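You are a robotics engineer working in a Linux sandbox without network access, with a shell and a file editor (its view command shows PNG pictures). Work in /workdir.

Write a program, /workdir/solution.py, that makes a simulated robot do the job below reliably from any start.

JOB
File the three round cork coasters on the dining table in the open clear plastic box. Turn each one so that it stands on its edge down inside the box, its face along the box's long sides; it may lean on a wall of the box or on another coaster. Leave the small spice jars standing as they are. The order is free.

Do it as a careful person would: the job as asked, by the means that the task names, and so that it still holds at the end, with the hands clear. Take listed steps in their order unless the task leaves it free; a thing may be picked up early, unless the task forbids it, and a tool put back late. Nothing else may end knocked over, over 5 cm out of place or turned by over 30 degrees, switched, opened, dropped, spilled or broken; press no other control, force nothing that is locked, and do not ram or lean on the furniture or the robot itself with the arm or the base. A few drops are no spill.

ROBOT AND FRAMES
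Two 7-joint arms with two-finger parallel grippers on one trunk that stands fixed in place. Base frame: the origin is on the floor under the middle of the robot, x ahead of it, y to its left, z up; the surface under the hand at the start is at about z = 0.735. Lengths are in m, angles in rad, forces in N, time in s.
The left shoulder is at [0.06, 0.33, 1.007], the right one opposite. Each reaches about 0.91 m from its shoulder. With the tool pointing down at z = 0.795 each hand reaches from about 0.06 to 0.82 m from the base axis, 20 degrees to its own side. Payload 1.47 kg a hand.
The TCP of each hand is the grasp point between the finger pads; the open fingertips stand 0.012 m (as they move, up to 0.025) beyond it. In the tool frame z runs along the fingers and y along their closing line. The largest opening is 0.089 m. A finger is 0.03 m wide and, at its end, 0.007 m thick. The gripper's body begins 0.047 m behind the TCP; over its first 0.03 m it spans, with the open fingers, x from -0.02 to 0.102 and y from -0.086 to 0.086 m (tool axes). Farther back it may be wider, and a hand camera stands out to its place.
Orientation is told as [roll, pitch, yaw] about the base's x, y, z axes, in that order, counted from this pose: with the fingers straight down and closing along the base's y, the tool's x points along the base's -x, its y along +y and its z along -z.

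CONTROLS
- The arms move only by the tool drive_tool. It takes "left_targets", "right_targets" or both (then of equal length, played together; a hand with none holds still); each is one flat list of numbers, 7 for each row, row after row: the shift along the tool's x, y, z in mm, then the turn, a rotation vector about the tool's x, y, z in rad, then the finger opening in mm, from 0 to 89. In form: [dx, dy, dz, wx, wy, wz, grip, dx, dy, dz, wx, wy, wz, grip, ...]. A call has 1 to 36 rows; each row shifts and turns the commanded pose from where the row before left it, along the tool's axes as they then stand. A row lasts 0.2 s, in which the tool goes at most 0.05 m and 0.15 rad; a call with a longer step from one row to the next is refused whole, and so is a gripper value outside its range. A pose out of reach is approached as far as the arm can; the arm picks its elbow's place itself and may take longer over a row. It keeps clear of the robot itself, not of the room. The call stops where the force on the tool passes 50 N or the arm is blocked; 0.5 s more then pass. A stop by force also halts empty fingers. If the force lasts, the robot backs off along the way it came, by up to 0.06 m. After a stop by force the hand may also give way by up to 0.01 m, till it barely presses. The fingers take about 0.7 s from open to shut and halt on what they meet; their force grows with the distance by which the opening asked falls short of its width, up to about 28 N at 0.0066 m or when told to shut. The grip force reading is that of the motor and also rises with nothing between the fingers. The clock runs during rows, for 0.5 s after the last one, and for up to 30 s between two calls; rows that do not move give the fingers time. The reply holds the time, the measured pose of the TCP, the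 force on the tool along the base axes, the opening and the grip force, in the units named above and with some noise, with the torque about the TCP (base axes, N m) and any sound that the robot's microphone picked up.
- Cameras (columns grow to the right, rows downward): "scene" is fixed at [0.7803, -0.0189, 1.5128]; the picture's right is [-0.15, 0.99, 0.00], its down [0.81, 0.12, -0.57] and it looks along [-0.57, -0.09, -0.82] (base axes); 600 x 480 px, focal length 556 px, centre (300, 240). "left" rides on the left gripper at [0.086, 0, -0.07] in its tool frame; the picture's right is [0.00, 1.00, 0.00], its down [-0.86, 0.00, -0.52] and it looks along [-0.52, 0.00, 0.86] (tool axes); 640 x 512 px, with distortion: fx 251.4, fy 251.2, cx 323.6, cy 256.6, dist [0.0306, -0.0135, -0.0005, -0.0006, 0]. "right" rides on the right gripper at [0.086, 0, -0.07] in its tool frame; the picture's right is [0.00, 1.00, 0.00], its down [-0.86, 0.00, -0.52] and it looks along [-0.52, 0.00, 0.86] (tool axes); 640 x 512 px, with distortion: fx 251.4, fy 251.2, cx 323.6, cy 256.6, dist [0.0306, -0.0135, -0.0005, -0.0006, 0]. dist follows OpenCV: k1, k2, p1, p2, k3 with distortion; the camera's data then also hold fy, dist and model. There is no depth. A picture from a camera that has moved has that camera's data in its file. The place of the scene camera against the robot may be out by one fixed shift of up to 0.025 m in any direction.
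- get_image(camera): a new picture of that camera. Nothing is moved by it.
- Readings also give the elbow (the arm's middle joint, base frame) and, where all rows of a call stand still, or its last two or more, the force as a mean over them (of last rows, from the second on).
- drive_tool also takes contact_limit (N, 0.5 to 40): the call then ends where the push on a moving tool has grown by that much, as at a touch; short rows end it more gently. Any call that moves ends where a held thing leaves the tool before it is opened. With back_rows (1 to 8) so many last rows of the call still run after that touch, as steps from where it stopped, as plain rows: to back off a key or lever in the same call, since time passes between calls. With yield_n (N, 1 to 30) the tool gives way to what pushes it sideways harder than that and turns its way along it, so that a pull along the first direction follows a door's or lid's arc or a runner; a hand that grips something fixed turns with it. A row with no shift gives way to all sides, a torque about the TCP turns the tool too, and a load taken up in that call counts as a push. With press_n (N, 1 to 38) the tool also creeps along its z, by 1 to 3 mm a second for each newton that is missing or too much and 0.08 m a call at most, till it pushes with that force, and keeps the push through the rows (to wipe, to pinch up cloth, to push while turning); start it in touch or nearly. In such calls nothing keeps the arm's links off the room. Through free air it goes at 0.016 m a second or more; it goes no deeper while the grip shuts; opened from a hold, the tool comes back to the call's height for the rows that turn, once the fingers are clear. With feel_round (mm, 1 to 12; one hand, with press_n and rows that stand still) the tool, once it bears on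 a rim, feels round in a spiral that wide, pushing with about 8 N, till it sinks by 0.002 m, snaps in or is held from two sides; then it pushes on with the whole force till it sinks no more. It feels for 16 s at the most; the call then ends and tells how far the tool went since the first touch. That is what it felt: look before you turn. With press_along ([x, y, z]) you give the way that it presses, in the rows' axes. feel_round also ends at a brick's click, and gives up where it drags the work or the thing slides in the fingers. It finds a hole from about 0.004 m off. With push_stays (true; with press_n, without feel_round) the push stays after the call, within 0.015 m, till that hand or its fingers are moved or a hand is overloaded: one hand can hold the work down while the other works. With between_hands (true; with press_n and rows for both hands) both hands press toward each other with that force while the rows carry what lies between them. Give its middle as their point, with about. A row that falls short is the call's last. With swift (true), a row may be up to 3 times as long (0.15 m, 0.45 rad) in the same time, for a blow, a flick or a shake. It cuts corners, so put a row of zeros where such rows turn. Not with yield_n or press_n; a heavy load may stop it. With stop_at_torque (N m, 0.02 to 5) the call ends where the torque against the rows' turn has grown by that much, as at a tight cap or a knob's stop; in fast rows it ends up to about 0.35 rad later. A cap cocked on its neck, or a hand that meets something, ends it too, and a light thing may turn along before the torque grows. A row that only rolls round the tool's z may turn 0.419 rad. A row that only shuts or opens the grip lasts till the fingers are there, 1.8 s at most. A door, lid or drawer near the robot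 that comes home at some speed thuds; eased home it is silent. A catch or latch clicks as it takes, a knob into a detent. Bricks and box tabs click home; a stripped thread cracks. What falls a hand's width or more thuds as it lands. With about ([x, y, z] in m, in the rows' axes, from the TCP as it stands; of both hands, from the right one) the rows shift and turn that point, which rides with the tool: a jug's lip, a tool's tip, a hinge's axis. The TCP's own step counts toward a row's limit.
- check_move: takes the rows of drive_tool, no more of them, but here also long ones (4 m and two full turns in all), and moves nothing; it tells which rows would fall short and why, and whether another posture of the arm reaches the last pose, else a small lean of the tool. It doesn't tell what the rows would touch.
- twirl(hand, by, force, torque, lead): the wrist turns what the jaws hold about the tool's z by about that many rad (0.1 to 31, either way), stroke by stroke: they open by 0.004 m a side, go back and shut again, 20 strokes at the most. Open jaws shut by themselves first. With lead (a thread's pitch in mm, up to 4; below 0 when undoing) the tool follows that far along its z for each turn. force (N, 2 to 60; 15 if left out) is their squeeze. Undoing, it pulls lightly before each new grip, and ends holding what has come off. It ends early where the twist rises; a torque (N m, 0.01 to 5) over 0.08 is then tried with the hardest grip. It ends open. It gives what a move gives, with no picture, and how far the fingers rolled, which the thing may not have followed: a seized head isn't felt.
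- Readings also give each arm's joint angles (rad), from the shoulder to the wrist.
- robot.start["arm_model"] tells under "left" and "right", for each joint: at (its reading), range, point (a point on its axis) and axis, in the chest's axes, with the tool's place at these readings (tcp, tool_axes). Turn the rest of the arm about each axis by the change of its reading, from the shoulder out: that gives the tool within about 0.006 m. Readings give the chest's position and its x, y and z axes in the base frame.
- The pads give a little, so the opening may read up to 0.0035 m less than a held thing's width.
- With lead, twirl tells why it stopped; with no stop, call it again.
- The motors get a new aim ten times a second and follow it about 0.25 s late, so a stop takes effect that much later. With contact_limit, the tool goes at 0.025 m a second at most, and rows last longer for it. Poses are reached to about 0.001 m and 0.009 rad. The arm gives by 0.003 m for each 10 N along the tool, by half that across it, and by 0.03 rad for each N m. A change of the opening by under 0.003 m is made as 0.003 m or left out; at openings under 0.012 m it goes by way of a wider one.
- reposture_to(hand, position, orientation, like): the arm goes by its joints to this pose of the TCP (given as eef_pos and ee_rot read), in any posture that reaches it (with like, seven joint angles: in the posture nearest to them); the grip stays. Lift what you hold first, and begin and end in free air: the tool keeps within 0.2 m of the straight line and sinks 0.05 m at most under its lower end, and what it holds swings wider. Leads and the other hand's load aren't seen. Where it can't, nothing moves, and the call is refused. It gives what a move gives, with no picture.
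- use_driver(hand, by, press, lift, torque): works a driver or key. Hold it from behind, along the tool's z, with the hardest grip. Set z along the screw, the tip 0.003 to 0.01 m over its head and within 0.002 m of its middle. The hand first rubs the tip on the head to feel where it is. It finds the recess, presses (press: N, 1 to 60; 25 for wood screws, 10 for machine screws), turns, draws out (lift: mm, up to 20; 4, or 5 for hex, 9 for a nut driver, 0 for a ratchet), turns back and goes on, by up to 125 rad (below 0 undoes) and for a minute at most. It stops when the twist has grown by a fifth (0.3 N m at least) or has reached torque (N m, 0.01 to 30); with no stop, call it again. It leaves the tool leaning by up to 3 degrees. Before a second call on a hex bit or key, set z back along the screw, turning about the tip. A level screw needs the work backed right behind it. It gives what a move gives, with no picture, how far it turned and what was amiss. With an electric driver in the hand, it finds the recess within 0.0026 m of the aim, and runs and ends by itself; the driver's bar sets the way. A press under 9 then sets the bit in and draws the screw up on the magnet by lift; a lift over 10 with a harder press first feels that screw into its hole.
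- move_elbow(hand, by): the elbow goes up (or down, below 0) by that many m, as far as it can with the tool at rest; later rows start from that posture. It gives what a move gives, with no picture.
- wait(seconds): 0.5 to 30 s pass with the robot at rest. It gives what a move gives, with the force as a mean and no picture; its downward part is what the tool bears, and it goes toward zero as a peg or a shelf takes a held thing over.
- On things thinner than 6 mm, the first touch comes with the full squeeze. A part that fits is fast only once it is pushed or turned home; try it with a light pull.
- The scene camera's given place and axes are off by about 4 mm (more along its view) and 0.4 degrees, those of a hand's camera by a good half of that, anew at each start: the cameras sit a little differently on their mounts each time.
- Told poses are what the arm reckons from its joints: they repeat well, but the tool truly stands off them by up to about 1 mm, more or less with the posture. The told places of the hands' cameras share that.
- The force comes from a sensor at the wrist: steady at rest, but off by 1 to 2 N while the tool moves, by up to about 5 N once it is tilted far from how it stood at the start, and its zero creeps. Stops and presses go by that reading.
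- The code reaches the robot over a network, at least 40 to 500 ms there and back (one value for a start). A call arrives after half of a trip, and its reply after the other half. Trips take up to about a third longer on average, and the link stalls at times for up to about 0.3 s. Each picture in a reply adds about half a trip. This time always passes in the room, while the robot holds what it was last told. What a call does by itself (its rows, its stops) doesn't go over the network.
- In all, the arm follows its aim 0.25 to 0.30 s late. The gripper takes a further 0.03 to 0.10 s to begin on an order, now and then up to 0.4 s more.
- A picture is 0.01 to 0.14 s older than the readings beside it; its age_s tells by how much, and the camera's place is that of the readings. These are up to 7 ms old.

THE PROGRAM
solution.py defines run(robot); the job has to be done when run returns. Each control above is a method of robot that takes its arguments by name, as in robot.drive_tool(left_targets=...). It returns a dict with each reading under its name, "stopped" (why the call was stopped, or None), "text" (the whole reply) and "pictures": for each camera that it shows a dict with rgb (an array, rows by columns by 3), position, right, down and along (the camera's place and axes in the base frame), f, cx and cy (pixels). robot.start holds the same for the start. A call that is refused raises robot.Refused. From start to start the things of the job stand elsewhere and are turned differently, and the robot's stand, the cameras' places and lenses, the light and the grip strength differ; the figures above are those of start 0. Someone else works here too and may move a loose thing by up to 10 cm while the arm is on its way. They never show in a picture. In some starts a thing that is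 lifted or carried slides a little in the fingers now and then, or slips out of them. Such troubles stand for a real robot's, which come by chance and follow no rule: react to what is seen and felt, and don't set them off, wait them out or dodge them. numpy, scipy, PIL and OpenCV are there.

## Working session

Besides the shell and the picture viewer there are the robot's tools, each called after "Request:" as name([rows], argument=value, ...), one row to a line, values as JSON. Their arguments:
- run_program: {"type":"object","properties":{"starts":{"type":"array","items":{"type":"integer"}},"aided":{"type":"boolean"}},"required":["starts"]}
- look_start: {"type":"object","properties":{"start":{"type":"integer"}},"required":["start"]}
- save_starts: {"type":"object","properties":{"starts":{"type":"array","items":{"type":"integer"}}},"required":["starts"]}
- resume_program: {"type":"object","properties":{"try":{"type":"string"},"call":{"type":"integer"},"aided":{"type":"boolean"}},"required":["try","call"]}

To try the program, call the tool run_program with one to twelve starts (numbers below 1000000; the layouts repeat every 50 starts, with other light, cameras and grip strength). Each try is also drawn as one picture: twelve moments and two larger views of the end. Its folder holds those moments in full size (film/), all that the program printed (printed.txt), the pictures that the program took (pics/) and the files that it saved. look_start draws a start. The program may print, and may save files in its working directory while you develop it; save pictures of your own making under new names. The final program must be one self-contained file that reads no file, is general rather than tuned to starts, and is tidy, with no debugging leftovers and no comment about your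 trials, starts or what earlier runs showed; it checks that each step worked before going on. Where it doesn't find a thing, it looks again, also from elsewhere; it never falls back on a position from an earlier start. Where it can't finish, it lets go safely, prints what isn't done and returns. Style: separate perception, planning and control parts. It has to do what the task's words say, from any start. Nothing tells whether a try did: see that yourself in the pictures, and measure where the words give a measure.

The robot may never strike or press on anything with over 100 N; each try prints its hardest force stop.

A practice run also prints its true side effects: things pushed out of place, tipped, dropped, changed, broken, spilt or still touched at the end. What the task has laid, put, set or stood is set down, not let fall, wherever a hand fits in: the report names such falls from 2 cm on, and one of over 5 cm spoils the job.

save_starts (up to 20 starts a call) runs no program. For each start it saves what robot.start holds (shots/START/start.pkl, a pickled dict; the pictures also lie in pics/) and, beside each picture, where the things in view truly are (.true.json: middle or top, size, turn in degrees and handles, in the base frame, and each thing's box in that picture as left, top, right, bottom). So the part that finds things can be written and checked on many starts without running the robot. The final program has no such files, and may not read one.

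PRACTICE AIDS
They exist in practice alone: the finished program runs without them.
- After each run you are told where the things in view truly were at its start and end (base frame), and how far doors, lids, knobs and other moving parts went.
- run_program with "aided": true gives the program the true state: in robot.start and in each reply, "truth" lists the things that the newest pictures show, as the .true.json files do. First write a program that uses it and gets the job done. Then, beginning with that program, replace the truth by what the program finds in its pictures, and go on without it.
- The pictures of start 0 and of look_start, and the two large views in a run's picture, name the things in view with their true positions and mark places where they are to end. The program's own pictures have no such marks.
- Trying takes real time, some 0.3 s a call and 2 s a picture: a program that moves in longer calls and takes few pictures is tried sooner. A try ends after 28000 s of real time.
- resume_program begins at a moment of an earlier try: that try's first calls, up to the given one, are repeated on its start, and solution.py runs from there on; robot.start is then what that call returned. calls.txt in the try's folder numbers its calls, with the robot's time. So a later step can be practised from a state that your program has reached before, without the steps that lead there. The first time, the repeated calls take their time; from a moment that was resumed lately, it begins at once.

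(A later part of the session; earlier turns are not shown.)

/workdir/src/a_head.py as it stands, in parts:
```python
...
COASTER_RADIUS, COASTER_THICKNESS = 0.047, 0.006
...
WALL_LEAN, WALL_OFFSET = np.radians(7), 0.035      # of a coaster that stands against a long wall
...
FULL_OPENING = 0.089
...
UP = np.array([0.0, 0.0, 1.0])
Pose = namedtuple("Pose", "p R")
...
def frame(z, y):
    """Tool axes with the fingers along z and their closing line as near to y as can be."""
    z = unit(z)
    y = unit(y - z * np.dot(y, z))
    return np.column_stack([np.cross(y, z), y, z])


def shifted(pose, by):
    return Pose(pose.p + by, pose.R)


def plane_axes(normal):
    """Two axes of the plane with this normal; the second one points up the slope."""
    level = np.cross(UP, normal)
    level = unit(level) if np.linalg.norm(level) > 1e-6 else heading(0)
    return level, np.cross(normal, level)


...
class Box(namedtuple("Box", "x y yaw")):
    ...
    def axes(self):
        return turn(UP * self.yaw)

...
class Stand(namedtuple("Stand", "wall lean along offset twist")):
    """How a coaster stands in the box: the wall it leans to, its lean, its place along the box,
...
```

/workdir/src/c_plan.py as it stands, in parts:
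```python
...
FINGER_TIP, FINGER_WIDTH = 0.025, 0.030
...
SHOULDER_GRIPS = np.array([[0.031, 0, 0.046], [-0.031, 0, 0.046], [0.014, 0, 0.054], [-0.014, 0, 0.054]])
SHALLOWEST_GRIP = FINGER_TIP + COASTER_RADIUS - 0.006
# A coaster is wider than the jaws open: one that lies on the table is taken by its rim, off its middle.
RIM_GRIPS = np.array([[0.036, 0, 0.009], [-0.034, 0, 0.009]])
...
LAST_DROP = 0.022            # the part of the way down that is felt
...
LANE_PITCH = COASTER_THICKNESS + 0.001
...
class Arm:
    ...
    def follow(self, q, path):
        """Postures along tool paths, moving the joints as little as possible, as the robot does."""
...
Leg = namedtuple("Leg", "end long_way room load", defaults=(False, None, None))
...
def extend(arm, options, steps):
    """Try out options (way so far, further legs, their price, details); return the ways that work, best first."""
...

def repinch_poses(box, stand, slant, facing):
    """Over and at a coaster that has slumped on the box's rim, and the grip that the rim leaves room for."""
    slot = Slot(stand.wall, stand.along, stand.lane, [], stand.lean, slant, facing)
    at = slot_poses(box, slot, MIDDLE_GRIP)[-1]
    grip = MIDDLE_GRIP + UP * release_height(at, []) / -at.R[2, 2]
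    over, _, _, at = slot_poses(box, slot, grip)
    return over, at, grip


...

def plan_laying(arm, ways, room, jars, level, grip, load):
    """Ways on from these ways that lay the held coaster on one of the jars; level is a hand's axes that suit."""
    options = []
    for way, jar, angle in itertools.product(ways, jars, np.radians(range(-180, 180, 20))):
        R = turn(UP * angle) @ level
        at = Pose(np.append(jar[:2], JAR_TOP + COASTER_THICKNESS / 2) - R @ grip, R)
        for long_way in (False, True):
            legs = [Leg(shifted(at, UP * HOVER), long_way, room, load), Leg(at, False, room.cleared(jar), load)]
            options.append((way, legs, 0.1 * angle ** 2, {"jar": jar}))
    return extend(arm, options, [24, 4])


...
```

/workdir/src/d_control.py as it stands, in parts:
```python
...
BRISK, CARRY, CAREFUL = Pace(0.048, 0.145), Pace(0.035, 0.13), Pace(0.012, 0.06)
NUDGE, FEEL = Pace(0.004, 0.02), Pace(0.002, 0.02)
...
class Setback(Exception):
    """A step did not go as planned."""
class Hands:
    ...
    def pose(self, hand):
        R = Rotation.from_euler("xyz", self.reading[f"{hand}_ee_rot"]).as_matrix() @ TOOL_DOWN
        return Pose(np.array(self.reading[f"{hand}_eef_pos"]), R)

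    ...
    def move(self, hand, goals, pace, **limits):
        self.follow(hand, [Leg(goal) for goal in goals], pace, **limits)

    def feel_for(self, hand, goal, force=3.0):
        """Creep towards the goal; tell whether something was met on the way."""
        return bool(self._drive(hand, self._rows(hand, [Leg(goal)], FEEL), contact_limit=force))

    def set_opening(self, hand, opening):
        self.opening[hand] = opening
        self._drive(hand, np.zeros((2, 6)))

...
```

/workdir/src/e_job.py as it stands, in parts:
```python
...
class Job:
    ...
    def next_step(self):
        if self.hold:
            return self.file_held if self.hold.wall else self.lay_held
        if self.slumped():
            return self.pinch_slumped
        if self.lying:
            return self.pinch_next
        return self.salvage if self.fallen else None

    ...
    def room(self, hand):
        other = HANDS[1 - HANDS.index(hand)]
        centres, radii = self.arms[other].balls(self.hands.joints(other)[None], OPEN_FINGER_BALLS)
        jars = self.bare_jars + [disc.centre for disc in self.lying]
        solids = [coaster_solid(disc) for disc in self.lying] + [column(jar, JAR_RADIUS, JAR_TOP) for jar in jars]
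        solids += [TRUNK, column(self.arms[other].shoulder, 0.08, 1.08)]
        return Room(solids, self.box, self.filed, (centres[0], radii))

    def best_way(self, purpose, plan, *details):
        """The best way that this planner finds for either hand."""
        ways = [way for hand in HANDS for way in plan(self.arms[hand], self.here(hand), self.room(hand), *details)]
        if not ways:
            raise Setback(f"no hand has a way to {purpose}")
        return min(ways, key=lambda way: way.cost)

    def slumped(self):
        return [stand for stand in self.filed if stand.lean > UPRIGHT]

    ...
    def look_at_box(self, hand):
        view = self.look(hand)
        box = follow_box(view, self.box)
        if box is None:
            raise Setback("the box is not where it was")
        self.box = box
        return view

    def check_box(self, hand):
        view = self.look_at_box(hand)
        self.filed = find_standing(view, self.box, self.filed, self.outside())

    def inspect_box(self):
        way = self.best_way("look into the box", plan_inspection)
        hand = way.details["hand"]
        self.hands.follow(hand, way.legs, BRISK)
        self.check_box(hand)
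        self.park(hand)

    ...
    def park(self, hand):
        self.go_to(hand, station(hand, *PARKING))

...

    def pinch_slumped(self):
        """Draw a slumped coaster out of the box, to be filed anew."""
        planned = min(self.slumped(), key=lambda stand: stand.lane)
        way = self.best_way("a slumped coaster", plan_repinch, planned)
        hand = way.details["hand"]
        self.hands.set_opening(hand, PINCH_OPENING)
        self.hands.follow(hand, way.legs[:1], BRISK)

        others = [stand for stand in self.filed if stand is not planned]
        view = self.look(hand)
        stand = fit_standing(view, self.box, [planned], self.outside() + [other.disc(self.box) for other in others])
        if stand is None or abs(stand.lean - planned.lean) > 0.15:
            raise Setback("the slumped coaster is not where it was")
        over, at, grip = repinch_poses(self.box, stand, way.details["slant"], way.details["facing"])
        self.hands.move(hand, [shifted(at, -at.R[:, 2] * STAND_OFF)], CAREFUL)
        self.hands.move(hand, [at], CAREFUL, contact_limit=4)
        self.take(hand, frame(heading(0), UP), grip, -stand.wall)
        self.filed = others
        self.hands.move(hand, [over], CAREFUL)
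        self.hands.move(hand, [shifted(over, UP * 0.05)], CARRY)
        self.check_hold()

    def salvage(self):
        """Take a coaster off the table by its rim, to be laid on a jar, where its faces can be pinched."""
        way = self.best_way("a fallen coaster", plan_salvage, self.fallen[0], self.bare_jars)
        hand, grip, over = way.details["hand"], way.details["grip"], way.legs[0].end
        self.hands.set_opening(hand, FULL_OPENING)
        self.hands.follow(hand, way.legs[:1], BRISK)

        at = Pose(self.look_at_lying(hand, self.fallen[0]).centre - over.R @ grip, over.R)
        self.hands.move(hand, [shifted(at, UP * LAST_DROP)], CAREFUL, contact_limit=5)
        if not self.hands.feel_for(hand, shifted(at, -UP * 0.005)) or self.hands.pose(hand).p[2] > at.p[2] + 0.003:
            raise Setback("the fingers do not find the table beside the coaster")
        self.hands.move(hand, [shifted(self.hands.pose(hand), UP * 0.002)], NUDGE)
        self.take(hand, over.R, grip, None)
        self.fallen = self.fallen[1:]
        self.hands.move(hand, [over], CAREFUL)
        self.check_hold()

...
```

```bash
cd /workdir && cat src/b_see.py; cat dev/build.sh dev/wrap.py dev/inj_drop.py dev/end.py
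```

```text
# ======================================================================================
# Perception: cork is told by its yellowness, the box by how it pales the cloth's red squares.
# A thing is located by moving its model's outline until it covers the most evidence of it.
# ======================================================================================

def ramp(value, zero, one):
    return np.clip((value - zero) / (one - zero), 0, 1)


def sharpened(image):
    """Turn blurred borders into steps: each pixel takes the nearer of the extremes round it."""
    near = cv2.getStructuringElement(cv2.MORPH_ELLIPSE, (7, 7))
    least, most = cv2.erode(image, near), cv2.dilate(image, near)
    return np.where(most - least < 0.15, image, np.where(image - least < most - image, least, most))


def cloth_white(rgb):
    """The colour of the cloth's white squares: the least red of what lies next to red and is not overexposed."""
    red = (rgb[..., 0] > 2.2 * rgb[..., 1] + 10) & (rgb[..., 2] > 0.75 * rgb[..., 1])
    beside = rgb[cv2.dilate(red.astype(np.uint8), np.ones((15, 15), np.uint8)) > 0]
    level = np.percentile(beside[:, 1] if len(beside) else rgb, 85) + 1
    usable = beside[(beside[:, 1] > 0.6 * level) & (beside.max(axis=1) < 248)]
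    if len(usable) < 200:
        return np.full(3, level)
    tints = usable / usable[:, 1:2]
    return level * np.median(tints[tints[:, 0] < np.percentile(tints[:, 0], 10) + 0.05], axis=0)


class Camera:
    """Where a picture was taken from; mount is how far the camera sits off its told place, in its own axes."""

    def __init__(self, picture, mount):
        self.axes = np.array([picture["right"], picture["down"], picture["along"]], float)
        self.position = picture["position"] + mount @ self.axes
        self.focal = np.array([picture["f"], picture.get("fy", picture["f"])])
        self.middle = np.array([picture["cx"], picture["cy"]])
        self.pixels = np.dstack(np.indices(picture["rgb"].shape[:2])[::-1])

    def undistorted(self, picture):
        lens = np.array([[self.focal[0], 0, self.middle[0]], [0, self.focal[1], self.middle[1]], [0, 0, 1]])
        return cv2.undistort(np.asarray(picture["rgb"], np.float32), lens, np.array(picture.get("dist", [0.0] * 5)))

    def project(self, points):
        seen = (np.asarray(points) - self.position) @ self.axes.T
        return self.middle + self.focal * seen[..., :2] / np.maximum(seen[..., 2:], 0.01)

    def rays(self):
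        return unit((self.pixels - self.middle) / self.focal @ self.axes[:2] + self.axes[2])

    def outline(self, body):
        return cv2.convexHull(self.project(body).astype(np.float32))[:, 0].astype(float)


class Evidence:
    """A map over a picture: up to 1 where it shows a certain thing, down to -1 where it shows something else."""

    def __init__(self, camera, values):
        self.camera, self.values = camera, values.astype(np.float32)
        self.running = np.cumsum(np.pad(self.values, 1), axis=1)

    def at(self, grid):
        return cv2.remap(self.values, self.camera.project(grid).astype(np.float32), None, cv2.INTER_LINEAR)

    def _within(self, outline):
        """The map's sum inside a convex outline, from the running sums along it, and the outline's area."""
        corners = np.vstack([outline, outline[:1]])
        run = np.append(0, np.cumsum(np.abs(np.diff(corners[:, 1]))))
        marks = np.union1d(np.linspace(0, run[-1], 241), run)
        u, v = np.interp(marks, run, corners[:, 0]), np.interp(marks, run, corners[:, 1])
        u, v, rise = (u[1:] + u[:-1]) / 2, (v[1:] + v[:-1]) / 2, np.diff(v)
        return map_coordinates(self.running, [v + 1, u + 0.5], order=1, mode="nearest") @ rise, u @ rise

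    def covered(self, body):
        return self._within(self.camera.outline(body))[0]

    def contrast(self, body):
        """The map's mean inside the body's outline, and in a band round it."""
        outline = self.camera.outline(body)
        middle = outline.mean(axis=0)
        (inner, area), (outer, more) = self._within(outline), self._within(middle + 1.3 * (outline - middle))
        return inner / (area + 1), (outer - inner) / (more - area + 1)

    def without(self, bodies):
        """The same map less the evidence that these bodies account for."""
        most = np.ones_like(self.values)
        for body in bodies:
            cv2.fillConvexPoly(most, np.round(self.camera.outline(body)).astype(np.int32), 0)
        return Evidence(self.camera, np.minimum(self.values, most))


class View:
    """One picture of a hand's camera, as evidence of cork, of the box and of the black fingers."""

    def __init__(self, picture, mount):
        self.camera = camera = Camera(picture, mount)
        rgb = cv2.GaussianBlur(camera.undistorted(picture), (0, 0), 0.7)
        r, g, b = np.moveaxis(rgb / cloth_white(rgb), -1, 0).astype(np.float32)
        redness, yellowness = 1 - g / (r + 0.02), (g - b) / (r + 0.1)
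        self.fingers = Evidence(camera, 2 * ramp(r, 0.6, 0.4) - 1)

        lit = ramp(r, 0.15, 0.3)
        lit[int(camera.middle[1] + 0.65 * camera.focal[1]):] = 0      # the gripper's own body
        cork = ramp(yellowness, 0.09, 0.15) * ramp(redness, 0.55, 0.45)
        self.cork = Evidence(camera, cork - (1 - cork) * lit)

        steep = ramp(-camera.rays()[..., 2], 0.6, 0.7)                # seen at a slant, the cloth glares
        cloth = ramp(yellowness, 0.06, 0.03) * ramp(r, 0.3, 0.45) * lit * steep
        redness = sharpened(redness)
        red = ramp(redness, 0.39, 0.53)
        pale = cv2.morphologyEx(ramp(redness, 0.055, 0.11) * (1 - red) * cloth, cv2.MORPH_OPEN, np.ones((3, 3), np.uint8))
        self.box = Evidence(camera, pale - red * cloth)


def rounded_rectangle(half, radius, height):
    """Points on the round corners of a level rectangle."""
    corner = [np.asarray(half) - radius + radius * heading(a)[:2] for a in np.linspace(0, np.pi / 2, 7)]
    ring = np.vstack([np.multiply(corner, signs) for signs in itertools.product((1, -1), repeat=2)])
    return np.column_stack([ring, np.full(len(ring), height)])


# Convex bodies, as points: the box in its own axes, an open finger in the hand's, a coaster's rounded rim.
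BOX_BODY = np.vstack([rounded_rectangle(BOX_HALF, 0.026, BOX_RIM - 0.0015),
                      rounded_rectangle([0.067, 0.032], 0.016, TABLE + 0.003)])
FINGER_BODY = np.array([(x, y, z) for x in (-0.0134, 0.0153) for y, z in ((0, 0.01), (0.0073, 0.01), (0, -0.022), (0.008, -0.022))])
RIM = (COASTER_RADIUS - 0.0006) * np.array([heading(a)[:2] for a in np.linspace(0, 2 * np.pi, 40, endpoint=False)])


def disc_body(disc):
    rim = disc.centre + RIM @ plane_axes(disc.normal)
    return np.vstack([rim + side * disc.normal * (COASTER_THICKNESS - 0.001) / 2 for side in (1, -1)])


def fit(gain, guess, leeway, tries=((),)):
    """The parameters near the guess that gain most; leeway is how far each may be expected to stray.

    The search begins at the best of the tries, which are changes of the first parameters in units of their leeway.
    """
    guess, leeway = np.array(guess, float), np.array(leeway, float)

    def loss(change):
        return 3 * change @ change - gain(guess + change * leeway)

    change = min((np.pad(np.array(first, float), (0, len(guess) - len(first))) for first in tries), key=loss)
    for size in (0.7, 0.3):
        simplex = change + size * np.vstack([np.zeros(len(guess)), np.eye(len(guess))])
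        change = minimize(loss, change, method="Nelder-Mead", options={"initial_simplex": simplex, "xatol": 0.02, "fatol": 1}).x
    return guess + change * leeway


def measure_mount(view, pose, opening):
    """How far the camera sits off its told place, from where it sees the tips of the open fingers."""
    fingers = [pose.p + (FINGER_BODY + [0, opening / 2, 0]) * [1, side, 1] @ pose.R.T for side in (1, -1)]
    tips = view.camera.project([(finger[0] + finger[4]) / 2 for finger in fingers])
    near = np.linalg.norm(view.camera.pixels[:, :, None] - tips, axis=-1).min(axis=-1) < 40
    evidence = Evidence(view.camera, view.fingers.values * near)

    def gain(shift):
        return sum(evidence.covered(finger + shift) for finger in fingers)

    shift = fit(gain, np.zeros(3), np.full(3, 0.003))
    clear = gain(shift) > 0.9 * np.maximum(evidence.values, 0).sum()
    return -view.camera.axes @ shift * clear


def fit_box(views, guess, leeway=0.01):
    def gain(place):
        return sum(view.box.covered(Box(*place[:3]).to_base(BOX_BODY) + UP * place[3]) for view in views)
    return Box(*fit(gain, [*guess, 0], [leeway, leeway, 12 * leeway, 0.001])[:3])


def box_score(views, box):
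    """How clearly the box shows at this place in the best of the views: about 0.7 if it is there."""
    contrasts = [view.box.contrast(box.to_base(BOX_BODY)) for view in views]
    return max(2 * min(inner, -band) for inner, band in contrasts)


def fit_lying(view, centre, rise=0.003):
    """A level coaster near this centre, whose height is known to about rise."""
    return Disc(fit(lambda p: view.cork.covered(disc_body(Disc(p, UP))), centre, [0.01, 0.01, rise]), UP)


def cork_score(view, disc):
    """How clearly a coaster shows in this place by itself: near 1 if it is there."""
    inner, band = view.cork.contrast(disc_body(disc))
    return inner - max(band + 0.4, 0)


def held_disc(pose, grip):
    return Disc(pose.p + pose.R @ grip, pose.R[:, 1])


def fit_held(view, pose, taken):
    """The middle of the pinched coaster in the hand's axes, from the ends of its edge-on strip, or None.

    It may have slid since it was taken, but not deeper into the fingers.
    """
    eye = (view.camera.position - pose.p) @ pose.R * [1, 0, 1]
    angles = np.radians(np.arange(-15, 66, 0.1))
    rays = np.column_stack([-np.sin(angles), 0 * angles, np.cos(angles)])
    clear = angles[view.cork.at(pose.p + (eye + 0.125 * rays[None]) @ pose.R.T)[0] < -0.4]
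    far = clear[clear < np.radians(35)].max(initial=angles[0])
    near = clear[clear > np.radians(35)].min(initial=angles[-1])
    depth = max(COASTER_RADIUS * np.cos((near + far) / 2) / np.sin((near - far) / 2) - 0.001, taken[2] - 0.002 - eye[2])
    grip = eye + [-(COASTER_RADIUS + depth * np.sin(far)) / np.cos(far), 0, depth]
    return grip if abs(grip[0]) < 0.055 and grip[2] < 0.075 else None


def fit_standing(view, box, guesses, others):
    """The stand near any of the guesses that accounts for most of the cork beside these other discs, or None."""
    cork, stands = view.cork.without([disc_body(disc) for disc in others]), []

    def gain(stand):
        return cork.covered(disc_body(stand.disc(box))) - 1e6 * stand.overreach

    for wall, _, along, offset, _ in guesses:
        stand = Stand(wall, *fit(lambda place: gain(Stand(wall, *place)), [WALL_LEAN, along, offset, 0],
                                 [0.1, 0.01, 0.002, 0.03], itertools.product(range(8), range(-3, 4))))
        body = disc_body(stand.disc(box))
        if view.cork.contrast(body)[0] > 0.65 and cork.contrast(body)[0] > 0.06:
            stands.append(stand)
    return max(stands, key=gain, default=None)


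def follow_standing(view, box, known, outside):
    """The known coasters in the box as they now stand, as far as they show past those outside it."""
    stands = list(known)
    for index, guess in enumerate(known):
        others = outside + [stand.disc(box) for stand in stands if stand is not guess]
        stands[index] = fit_standing(view, box, [guess], others) or guess
    return stands


def find_standing(view, box, expected, outside):
    """The coasters that are not outside the box, whether they stand as expected or have fallen to either wall."""
    most = max(COASTERS - len(outside), 0)
    stands = (expected + [None] * most)[:most]
    for index in 3 * list(range(most)):
        guess, stands[index] = stands[index], None
        guesses = [guess if guess and guess.wall == wall else Stand(wall, WALL_LEAN, 0, WALL_OFFSET, 0) for wall in WALLS]
        stands[index] = fit_standing(view, box, guesses, outside + [stand.disc(box) for stand in stands if stand])
    return [stand for stand in stands if stand]


def grid(xs, ys):
    return np.stack(np.meshgrid(xs, ys, 0.0, indexing="ij"), axis=-1)[:, :, 0]


PLAN = grid(np.arange(0.16, 1.0, 0.004), np.arange(-0.62, 0.62, 0.004))
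STENCIL = grid(*2 * [0.004 * np.arange(-32, 33)])


def match(plan, inside, outside):
    """By how much the evidence inside a stencil exceeds that in a band outside it, all over the plan."""
    return cv2.filter2D(plan, -1, inside / inside.sum() - outside / outside.sum(), borderType=cv2.BORDER_CONSTANT)


def peaks(scores, least, most):
    """The cells of the highest local maxima."""
    cells = np.argwhere((scores >= cv2.dilate(scores, np.ones((11, 11), np.uint8))) & (scores > least))
    return sorted(map(tuple, cells), key=lambda cell: -scores[cell])[:most]


def find_box(views):
    """The box, wherever it is in these views, or None."""
    plan = sum(view.box.at(PLAN + UP * (TABLE + BOX_RIM) / 2) for view in views)
    yaws = np.radians(np.arange(0, 180, 15))
    beyond = [np.max(abs(Box(0, 0, yaw).to_own(STENCIL)[..., :2]) - BOX_HALF, axis=-1) for yaw in yaws]
    scores = np.array([match(plan, b < 0, (b > 0.005) & (b < 0.03)) for b in beyond])
    guesses = [Box(*PLAN[cell][:2], yaws[scores.argmax(axis=0)[cell]]) for cell in peaks(scores.max(axis=0), 0.15, 3)]
    boxes = [fit_box(views, fit_box(views, guess)) for guess in guesses]
    return max((box for box in boxes if box_score(views, box) > 0.25), key=lambda box: box_score(views, box), default=None)


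def follow_box(view, known):
    """The box at or beside its known place in this close view; None if bare cloth shows there."""
    fitted = fit_box([view], known, 0.001)
    if flat_distance(fitted.centre, known.centre) > 0.004:
        fitted = fit_box([view], fitted, 0.003)
    near = flat_distance(fitted.centre, known.centre) < 0.012 and abs(fitted.yaw - known.yaw) < 0.15
    box = fitted if near else known
    body, bare_cloth = box.to_base(BOX_BODY), Evidence(view.camera, np.maximum(-view.box.values, 0))
    return box if bare_cloth.contrast(body)[0] < 0.024 and view.box.contrast(body)[0] > 0.06 else None


def find_lying(views, support):
    """The coasters that lie at the height of this support, the clearest first."""
    distance, height, found = flat_distance(STENCIL, 0), support + COASTER_THICKNESS / 2, []
    for view in views:
        scores = match(view.cork.at(PLAN + UP * height), distance < COASTER_RADIUS, abs(distance - 0.055) < 0.008)
        for cell in peaks(scores, 1.1, 6):
            sized = fit_lying(view, PLAN[cell] + UP * height, 0.02)
            if abs(sized.centre[2] - height) < 0.022 and cork_score(view, sized) > 0.8:
                centre = fit_lying(view, PLAN[cell] + UP * height, 0.0003).centre
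                found.append((scores[cell], Disc(np.append(centre[:2], height), UP)))
    discs = []
    for _, disc in sorted(found, key=lambda scored: -scored[0]):
        if all(flat_distance(disc.centre, other.centre) > COASTER_RADIUS for other in discs):
            discs.append(disc)
    return discs


def find_fallen(views):
    """The coasters that lie on the table; two views must agree, since a mug's mouth can look like one."""
    return [disc for disc in find_lying(views, TABLE) if sum(cork_score(view, disc) > 0.6 for view in views) > 1]


#!/bin/bash
cd /workdir
if [ "$1" = final ]; then cat src/a_head.py src/b_see.py src/c_plan.py src/d_control.py src/e_job.py > solution.py
else (cat src/a_head.py src/b_see.py src/c_plan.py src/d_control.py src/e_job.py dev/logger.py; echo "INJECT='''"; [ -n "$1" ] && cat "$1"; echo "'''"; cat dev/wrap.py) > solution.py; fi
python -m pyflakes solution.py 2>/dev/null; python -c "import ast;ast.parse(open('/workdir/solution.py').read())"; wc -l solution.py


def run(robot):
    r=LogRobot(robot); job=Job(r); r.job=job
    def true(name): return [t for t in getattr(r,'true',[]) if t['name']==name and 'centre' in t]
    def hook(name,after):
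        f=getattr(job,name)
        def g(*a,**k):
            out=f(*a,**k); after(*a); return out
        setattr(job,name,g)
    def boxerr():
        b=true('food box')
        if not b: return ''
        b=Box(*b[0]['centre'][:2],np.radians(b[0]['yaw'])); e=same_way_round(job.box,b)
        return 'box err %.0f %.0f %.1f'%(*b.to_own(e.centre)[:2]*1000,np.degrees(e.yaw-b.yaw))
    hook('survey',lambda: r.say('# survey',boxerr(),[d.centre.round(3).tolist() for d in job.lying+job.fallen]))
    hook('look_past_held',lambda *a: r.say('# held',(job.hold.grip*1000).round(),boxerr(),np.round(job.filed,3).tolist()))
    hook('let_go',lambda h,s: (r.say('# slot',s[:3],np.degrees(s[4:6])),r.notes.append('%s:l%.0f'%(h[0],np.degrees(s.lean)))))
    for n in ('salvage','lay_held','pinch_slumped'): hook(n,lambda n=n: r.notes.append(n))
    hook('check_box',lambda *a: r.say('# check',boxerr(),np.round(job.filed,3).tolist()))
    r.notes=[]
    try:
        exec(INJECT,{**globals(),**locals()})
        job.run(); r.wait(seconds=15); r.get_image(camera='scene')
        print(*r.notes,'seen',[round(np.degrees(s.lean)) for s in job.filed],'t',r.last['clock'])
    finally: r.dump()
import inspect
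rng=np.random.default_rng(int(abs(robot.start['left_eef_pos'][0]*1e4+robot.start['right_eef_pos'][1]*1e6)))
drive=job.hands._drive; state={'n':0,'at':[int(rng.integers(3))]}
def faulty(hand,rows,**k):
    names=[f.function for f in inspect.stack(0)[1:3]]
    if names==['follow','carry_to_box'] and len(rows)>8:
        state['n']+=1
        if state['n']-1 in state['at']:
            f=rng.uniform(.05,1.1); drive(hand,rows[:max(1,int(len(rows)*f))],**k)
            job.hands.set_opening(hand,.014); job.hands.set_opening(hand,0); r.wait(seconds=3); r.get_image(camera='scene')
            r.notes.append('DROP%.2f'%f); r.say('# DROP',f)
            return 'the held thing left the tool'
    return drive(hand,rows,**k)
job.hands._drive=faulty
exec(open('/workdir/dev/data.py').read())
import sys
for run in runs(sys.argv[1]):
    log=pickle.load(open(run+'/log.pkl','rb')); box=None; last=[]; slides=[]; prev=None
    for i,(n,k,r,tag) in enumerate(log):
        T=r.get('truth') or []
        b=[t for t in T if t['name']=='food box' and 'centre' in t]
        if b: box=Box(*b[0]['centre'][:2],np.radians(b[0]['yaw']))
        C=[t for t in T if t['name']=='cork coaster']
        if len(C)==3: last=C
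        if 'left_eef_pos' in r:
            g=None
            for h in HANDS:
                if 0.002<r[h+'_width']<0.009 and C:
                    P=Pose(np.array(r[h+'_eef_pos']),Rotation.from_euler('xyz',r[h+'_ee_rot']).as_matrix()@TOOL_DOWN)
                    g=min(((np.array(t['centre'])-P.p)@P.R for t in C),key=np.linalg.norm)
            if g is not None and prev is not None and np.linalg.norm(g-prev)>0.0028: slides.append('%d%s%s'%(i,tag.split('/')[-2][:5],((g-prev)*1000).round()[[0,2]].astype(int).tolist()))
            prev=g
    o=sorted((round(box.to_own(t['centre'])[1]*1000),round(box.to_own(t['centre'])[0]*1000),round(abs(90-t['tilt']))) for t in last)
    print(os.path.basename(run),o,*slides)
```

```bash
cd /workdir && python - <<'EOF'
import re
p='src/c_plan.py'; s=open(p).read()
a=s.index('def repinch_poses'); b=s.index('def plan_laying')
s=s[:a]+'''def righting_poses(box, filed, stand, R):
    """Hand poses that push a slumped coaster up its wall, with the side of the fingertips just under its middle."""
    edge = R @ [np.copysign(FINGER_WIDTH / 2, stand.wall * box.axes[:, 1] @ R[:, 0]), 0, FINGER_TIP]
    behind = sum(other.wall == stand.wall for other in filed) - 1
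    righted = Stand(stand.wall, WALL_LEAN, stand.along, WALL_OFFSET - behind * LANE_PITCH + 0.002, 0)
    poses = []
    for between, under in zip(np.linspace(stand, righted, 5), np.linspace(0.007, 0.002, 5)):
        disc = Stand(*between).disc(box)
        face = disc.normal * np.sign(disc.normal[2])
        poses.append(Pose(disc.centre + face * COASTER_THICKNESS / 2 - plane_axes(face)[1] * under - edge, R))
    return poses


def plan_righting(arm, way, room, stand):
    """Ways to reach down to a slumped coaster, the fingers side by side along the box, and to push it upright."""
    length, width, _ = room.box.axes.T
    near, options = room._replace(box=None, filed=[]), []
    for lean, slant, facing in itertools.product((0, 0.1, -0.15), (0, 0.25, -0.25, 0.5, -0.5), (1, -1)):
        R = frame(-UP - stand.wall * width * lean + length * slant, facing * length)
        first, *_, last = righting_poses(room.box, room.filed, stand, R)
        for long_way in (False, True):
            legs = [Leg(shifted(first, -R[:, 2] * 0.17), long_way, room), Leg(first, False, near), Leg(last, False, near)]
            options.append((way, legs, 20 * lean ** 2 + 4 * slant ** 2, {}))
    return extend(arm, options, [24, 6, 3])


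'''+s[b:]
s=s.replace("SHALLOWEST_GRIP = FINGER_TIP + COASTER_RADIUS - 0.006\n","")
open(p,'w').write(s)

p='src/e_job.py'; s=open(p).read()
a=s.index('    def pinch_slumped'); b=s.index('    def salvage')
s=s[:a]+'''    def right_slumped(self):
        """Push the uppermost slumped coaster upright, and with it those under it."""
        stand, count = min(self.slumped(), key=lambda stand: stand.lane), len(self.slumped())
        way = self.best_way("a slumped coaster", plan_righting, stand)
        hand, over = way.details["hand"], way.legs[0].end
        self.hands.follow(hand, way.legs[:1], BRISK)
        self.look_at_box(hand)
        self.hands.set_opening(hand, 0)

        first, *push = righting_poses(self.box, self.filed, stand, over.R)
        self.hands.move(hand, [shifted(first, -over.R[:, 2] * LAST_DROP)], CAREFUL, contact_limit=5)
        if not self.hands.feel_for(hand, shifted(first, over.R[:, 2] * 0.008), force=2):
            raise Setback("the slumped coaster is not where it was")
        higher = UP * (self.hands.pose(hand).p[2] - first.p[2])
        self.hands.move(hand, [shifted(pose, higher) for pose in push], FEEL, contact_limit=10)
        back = shifted(self.hands.pose(hand), -stand.wall * self.box.axes[:, 1] * 0.008)
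        self.hands.move(hand, [back, over], CAREFUL)
        self.park(hand)
        self.inspect_box()
        if len(self.slumped()) >= count:
            raise Setback("a coaster stays slumped")

'''+s[b:]
s=s.replace("return self.pinch_slumped","return self.right_slumped")
s=s.replace('''    def check_box(self, hand):
        view = self.look_at_box(hand)
''','''    def check_box(self, hand):
        self.hands.set_opening(hand, FULL_OPENING)
        view = self.look_at_box(hand)
''')
open(p,'w').write(s)
EOF
sed -i "s/'pinch_slumped'/'right_slumped'/" dev/wrap.py; dev/build.sh dev/inj_drop.py
```

```text
1368 solution.py
```

Request:
run_program(starts=[27,28,29,33], aided=true)

```text
start 27: the program ran to its end; ended at 186 s after 73 calls; force stops 0; side effects: none; picture: runs/021_start27/film.png
truly, at the start (base frame, m): cork coaster middle [0.42, 0.05, 0.834], turned 90.0 degrees; food box top [0.624, 0.165, 0.739], turned -105.0 degrees; cork coaster middle [0.5, 0.23, 0.834], turned 90.0 degrees; cork coaster middle [0.5, -0.15, 0.834], turned 90.0 degrees; spice jar middle [0.42, 0.05, 0.781], turned 90.0 degrees; spice jar middle [0.5, -0.15, 0.781], turned 90.0 degrees; spice jar middle [0.5, 0.23, 0.781], turned 90.0 degrees; food box middle [0.624, 0.165, 0.765], turned -105.0 degrees
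truly, at the end (base frame, m): cork coaster middle [0.655, 0.176, 0.785], turned -59.0 degrees; food box top [0.624, 0.167, 0.739], turned -105.0 degrees; cork coaster middle [0.655, 0.15, 0.786], turned -92.0 degrees; cork coaster middle [0.594, 0.182, 0.785], turned -64.0 degrees; lid middle [0.5, 0.23, 0.823], turned 90.0 degrees; spice jar middle [0.5, 0.23, 0.781], turned 90.0 degrees; autumn mug middle [0.638, -0.439, 0.788], turned -130.0 degrees; plastic tub middle [0.495, -0.66, 0.805], turned 90.0 degrees; lid middle [0.5, -0.15, 0.823], turned 90.0 degrees; oilcloth clip middle [0.282, -0.53, 0.723], turned 90.0 degrees; spice jar middle [0.5, -0.15, 0.781], turned 90.0 degrees; lid middle [0.42, 0.05, 0.823], turned 90.0 degrees; food box middle [0.624, 0.167, 0.765], turned -105.0 degrees
Setback: the left hand was stopped: the held thing left the tool.
All coasters stand in the box.
r:l7 DROP0.96 l:l6 seen [9, 9, 7] t 185.5

start 28: the program ran to its end; ended at 632 s after 310 calls; force stops 0; side effects: food box was pushed out of place; coaster was dropped, not set down; picture: runs/021_start28/film.png
truly, at the start (base frame, m): cork coaster middle [0.37, 0.0, 0.834], turned 90.0 degrees; food box top [0.532, 0.013, 0.739], turned 60.0 degrees; cork coaster middle [0.45, 0.18, 0.834], turned 90.0 degrees; cork coaster middle [0.45, -0.2, 0.834], turned 90.0 degrees; spice jar middle [0.45, -0.2, 0.781], turned 90.0 degrees; spice jar middle [0.45, 0.18, 0.781], turned 90.0 degrees; spice jar middle [0.37, 0.0, 0.781], turned 90.0 degrees; food box middle [0.532, 0.013, 0.765], turned 60.0 degrees; autumn mug middle [0.588, -0.489, 0.788], turned -130.0 degrees
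truly, at the end (base frame, m): cork coaster middle [0.48, 0.033, 0.775], turned -44.0 degrees; food box top [0.48, 0.036, 0.739], turned 59.0 degrees; cork coaster middle [0.468, 0.045, 0.775], turned 162.0 degrees; cork coaster middle [0.471, 0.033, 0.774], turned 136.0 degrees; lid middle [0.45, -0.2, 0.823], turned 90.0 degrees; autumn mug middle [0.588, -0.489, 0.788], turned -130.0 degrees; lid middle [0.45, 0.18, 0.823], turned 90.0 degrees; spice jar middle [0.45, -0.2, 0.781], turned 90.0 degrees; spice jar middle [0.45, 0.18, 0.781], turned 90.0 degrees; plastic tub middle [0.445, -0.71, 0.805], turned 90.0 degrees; oilcloth clip middle [0.232, -0.58, 0.723], turned 90.0 degrees
Setback: the right hand was stopped: the held thing left the tool.
Setback: the fingers do not find the table beside the coaster.
Setback: the right hand was stopped: stopped in row 5 (right hand): the held thing left the tool; the commanded pose is now the measured one.
Setback: the box is not where it was.
Setback: the box is not where it was.
Setback: a coaster stays slumped.
Setback: the right hand was stopped: stopped in row 19 (right hand): the force on the tool changed by as much as was asked; the commanded pose now lies on the row's line, as far along as the tool got.
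Setback: the box is not where it was.
Not done: only 0 of 3 coasters are seen to stand upright in the box.
DROP0.71 r:l7 l:l7 salvage seen [38, 40] t 632.3

start 29: the program ran to its end; ended at 302 s after 122 calls; force stops 0; side effects: none; picture: runs/021_start29/film.png
truly, at the start (base frame, m): cork coaster middle [0.42, -0.05, 0.834], turned 90.0 degrees; food box top [0.598, -0.023, 0.739], turned -4.0 degrees; cork coaster middle [0.5, 0.13, 0.834], turned 90.0 degrees; cork coaster middle [0.5, -0.25, 0.834], turned 90.0 degrees; spice jar middle [0.5, 0.13, 0.781], turned 90.0 degrees; spice jar middle [0.5, -0.25, 0.781], turned 90.0 degrees; spice jar middle [0.42, -0.05, 0.781], turned 90.0 degrees; food box middle [0.598, -0.023, 0.765], turned -4.0 degrees
truly, at the end (base frame, m): cork coaster middle [0.584, 0.005, 0.785], turned 8.0 degrees; food box top [0.599, -0.022, 0.739], turned -3.0 degrees; cork coaster middle [0.611, 0.011, 0.785], turned 159.0 degrees; cork coaster middle [0.588, -0.055, 0.785], turned 8.0 degrees; lid middle [0.5, -0.25, 0.823], turned 90.0 degrees; spice jar middle [0.5, -0.25, 0.781], turned 90.0 degrees; autumn mug middle [0.638, -0.539, 0.788], turned -130.0 degrees; lid middle [0.5, 0.13, 0.823], turned 90.0 degrees; spice jar middle [0.5, 0.13, 0.781], turned 90.0 degrees; lid middle [0.42, -0.05, 0.823], turned 90.0 degrees
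Setback: the right hand was stopped: the held thing left the tool.
Setback: no hand has a way to a fallen coaster.
All coasters stand in the box.
r:l7 DROP0.55 l:l7 salvage lay_held l:l6 seen [10, 9, 9] t 301.3

start 33: the program ran to its end; ended at 182 s after 73 calls; force stops 0; side effects: none; picture: runs/021_start33/film.png
truly, at the start (base frame, m): cork coaster middle [0.37, 0.0, 0.834], turned 90.0 degrees; food box top [0.611, 0.103, 0.739], turned 113.0 degrees; cork coaster middle [0.45, 0.18, 0.834], turned 90.0 degrees; cork coaster middle [0.45, -0.2, 0.834], turned 90.0 degrees; spice jar middle [0.45, -0.2, 0.781], turned 90.0 degrees; spice jar middle [0.37, 0.0, 0.781], turned 90.0 degrees; spice jar middle [0.45, 0.18, 0.781], turned 90.0 degrees; food box middle [0.611, 0.103, 0.765], turned 113.0 degrees; round trivet middle [0.772, -0.139, 0.739], turned 90.0 degrees; autumn mug middle [0.588, -0.489, 0.788], turned -130.0 degrees
truly, at the end (base frame, m): cork coaster middle [0.596, 0.076, 0.785], turned 95.0 degrees; food box top [0.61, 0.104, 0.739], turned 113.0 degrees; cork coaster middle [0.638, 0.123, 0.785], turned 87.0 degrees; cork coaster middle [0.577, 0.097, 0.785], turned -27.0 degrees; lid middle [0.45, -0.2, 0.823], turned 90.0 degrees; lid middle [0.45, 0.18, 0.823], turned 90.0 degrees; autumn mug middle [0.588, -0.489, 0.788], turned -130.0 degrees; spice jar middle [0.45, -0.2, 0.781], turned 90.0 degrees; spice jar middle [0.45, 0.18, 0.781], turned 90.0 degrees; oilcloth clip middle [0.232, -0.58, 0.723], turned 90.0 degrees
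Setback: the left hand was stopped: the held thing left the tool.
All coasters stand in the box.
r:l7 DROP0.96 r:l5 seen [3, 10, 9] t 181.8
```

```bash
cd /workdir && cat dev/logger.py dev/hist.py dev/lm.py; grep -n '^#' runs/021_start28/trace.txt | cut -c1-220 | head -60
```

```text
import pickle, time
class LogRobot:
    """Development wrapper: records every call with readings, pictures and truth."""
    def __init__(s,robot):
        s.r=robot; s.start=robot.start; s.Refused=robot.Refused; s.log=[('start',{},robot.start,'start')]; s.tag=''; s.truth={}; s.last=robot.start; s.out=open('trace.txt','w')
        s.note(robot.start)
    def note(s,r):
        if r.get('truth'): s.true=r['truth']
    def say(s,*a): print(*a,file=s.out); s.out.flush()
    def __getattr__(s,n):
        f=getattr(s.r,n)
        def g(**k):
            import inspect
            tag='/'.join(fr.function for fr in inspect.stack(0)[1:6][::-1] if not fr.function.startswith(('_','<')))
            try: r=f(**k)
            except s.Refused as e:
                s.say(len(s.log),n,tag,'REFUSED',e,k if n!='drive_tool' else ''); raise
            s.log.append((n,k,r,tag)); s.note(r)
            if 'clock' in r:
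                s.last=r; h=k.get('hand') or ('left' if 'left_targets' in k else 'right')
                s.say(len(s.log)-1,n,tag,h,'t',r['clock'],'STOP '+str(r['stopped']) if r['stopped'] else '',r[h+'_eef_pos'],r[h+'_joint angles'],'F',r[h+'_contact_force'],'w',r[h+'_width'],[l for l in r['text'].split('\n') if 'sound' in l or 'heard' in l] or '')
            else: s.say(len(s.log)-1,n,tag,k.get('camera',''))
            if r.get('truth'):
                cur=sorted((t['name'][:4],t['centre'],t['yaw'],t['tilt']) for t in r['truth'] if 'centre' in t and t['name'] in('cork coaster','food box'))
                if n=='get_image': s.say('      true',cur)
            return r
        return g
    def dump(s):
        out=[]
        for n,k,r,tag in s.log:
            r=dict(r); r['pictures']={c:{**p,'rgb':cv2.imencode('.png',p['rgb'][...,::-1])[1]} for c,p in (r.get('pictures') or {}).items()}
            out.append((n,k,r,tag))
        pickle.dump(out,open('log.pkl','wb'))
import pickle,sys,numpy as np
for run in sys.argv[1:]:
    log=pickle.load(open(run+'/log.pkl','rb')); clock=0; prev=None; box=None
    print(run)
    for i,(n,k,r,tag) in enumerate(log):
        clock=r.get('clock',clock); T=r.get('truth') or []
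        b=[t for t in T if t['name']=='food box' and 'centre' in t]
        if b: box=b[0]
        a=np.radians(box['yaw']); R=np.array([[np.cos(a),np.sin(a)],[-np.sin(a),np.cos(a)]])
        out=[]
        for t in T:
            if t['name']=='cork coaster' and t['centre'][2]<.83:
                o=R@(np.array(t['centre'][:2])-box['centre'][:2]); out.append((round(o[1]*1000),round(o[0]*1000),round(t['centre'][2]*1000),abs(90-t['tilt'])))
        out.sort()
        if out and out!=prev: print(i,n,clock,out,box['centre'][:2],r.get('stopped') or '')
        prev=out
import sys,cv2,numpy as np,pickle
# usage: lm.py run cols scale call...   (montage of logged pictures)
log=pickle.load(open(sys.argv[1]+'/log.pkl','rb')); cols=int(sys.argv[2]); sc=float(sys.argv[3]); ims=[]
idx=[i for i,e in enumerate(log) if e[2]['pictures']]
sel=[idx[int(a)] if a.startswith('-') else int(a) for a in sys.argv[4:]] or idx
for i in sel:
    for cam,p in log[i][2]['pictures'].items():
        im=cv2.imdecode(p['rgb'],1); c=np.zeros((512,640,3),np.uint8); c[:im.shape[0],:im.shape[1]]=im
        cv2.putText(c,f'{i} {cam} {log[i][3][-30:]}',(5,500),0,.7,(0,255,255),2); ims.append(c)
while len(ims)%cols: ims.append(np.zeros_like(ims[0]))
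g=np.vstack([np.hstack(ims[i:i+cols]) for i in range(0,len(ims),cols)])
cv2.imwrite('/workdir/dev/v.png',cv2.resize(g,None,fx=sc,fy=sc,interpolation=cv2.INTER_AREA if sc<1 else cv2.INTER_CUBIC))
9:# survey  [[0.452, -0.199, 0.834], [0.372, 0.001, 0.834], [0.45, 0.18, 0.834]]
26:# DROP 0.7118707626111209
37:# survey  [[0.372, 0.001, 0.834], [0.451, 0.18, 0.834], [0.613, -0.071, 0.738]]
51:# held [-1.  0. 48.] box err 0 -1 -0.2 []
55:# held [-1.  0. 48.] box err 0 -1 -0.2 []
60:# slot (-1, -0.011, np.float64(0.028001280028534435)) [7. 0.]
65:# check box err 0 -1 0.3 [[-1.0, 0.116, -0.01, 0.035, -0.018]]
80:# held [ 0.  0. 50.] box err 0 -0 0.2 [[-1.0, 0.102, -0.011, 0.035, 0.005]]
84:# held [ 2.  0. 56.] box err 1 -1 0.2 [[-1.0, 0.109, -0.011, 0.035, 0.008]]
89:# slot (1, 0.011, np.float64(0.028001280028534435)) [ 7. 12.]
94:# check box err -0 -1 0.1 [[1.0, 0.138, 0.011, 0.035, -0.011], [-1.0, 0.105, -0.011, 0.035, -0.0]]
118:# check box err 0 -0 0.5 [[1.0, 0.134, 0.01, 0.035, -0.016], [-1.0, 0.116, -0.011, 0.035, -0.012]]
120:# survey  [[0.613, -0.07, 0.738]]
145:# check box err 0 -0 0.7 [[1.0, 0.717, 0.009, 0.034, 0.002], [1.0, 0.803, -0.012, 0.026, 0.003]]
159:# check box err 0 0 -0.0 [[1.0, 0.705, 0.009, 0.034, 0.004], [1.0, 0.767, -0.011, 0.022, 0.004]]
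173:# check box err -0 0 0.5 [[1.0, 0.704, 0.009, 0.033, -0.009], [1.0, 0.754, -0.012, 0.021, -0.007]]
175:# survey  []
203:# check box err 0 -1 -0.1 [[1.0, 0.693, 0.003, 0.033, 0.001], [1.0, 0.723, -0.007, 0.018, -0.008]]
217:# check box err -0 -1 0.2 [[1.0, 0.681, 0.003, 0.032, 0.011], [1.0, 0.725, -0.006, 0.018, -0.014]]
231:# check box err -0 -1 0.1 [[1.0, 0.687, 0.003, 0.032, 0.015], [1.0, 0.721, -0.007, 0.018, -0.014]]
233:# survey  []
261:# check box err -0 -1 -0.5 [[1.0, 0.661, 0.003, 0.032, 0.017], [1.0, 0.706, -0.004, 0.017, -0.012]]
275:# check box err -0 -0 -0.4 [[1.0, 0.662, 0.002, 0.032, 0.012], [1.0, 0.706, -0.004, 0.017, -0.013]]
289:# check box err -0 -1 -0.2 [[1.0, 0.666, 0.002, 0.032, 0.012], [1.0, 0.703, -0.004, 0.017, -0.012]]
291:# survey  []
305:# check box err 0 -0 -0.4 [[1.0, 0.672, 0.003, 0.032, 0.019], [1.0, 0.712, -0.003, 0.017, -0.003]]
321:# check box err 0 -0 -0.1 [[1.0, 0.662, 0.002, 0.032, 0.016], [1.0, 0.717, -0.003, 0.018, -0.001]]
335:# check box err 1 -0 -0.4 [[1.0, 0.665, 0.002, 0.032, 0.017], [1.0, 0.708, -0.004, 0.017, -0.014]]
349:# check box err 1 -0 -0.5 [[1.0, 0.654, 0.002, 0.031, 0.016], [1.0, 0.711, -0.003, 0.017, -0.003]]
351:# survey  []
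373:# check box err -0 -1 -0.3 [[1.0, 0.654, 0.003, 0.031, 0.024], [1.0, 0.709, -0.004, 0.017, -0.011]]
387:# check box err -0 -1 0.4 [[1.0, 0.665, 0.002, 0.032, 0.007], [1.0, 0.706, -0.004, 0.017, -0.016]]
401:# check box err -0 -1 -0.5 [[1.0, 0.667, 0.002, 0.032, 0.019], [1.0, 0.706, -0.003, 0.017, 0.003]]
403:# survey  []
```

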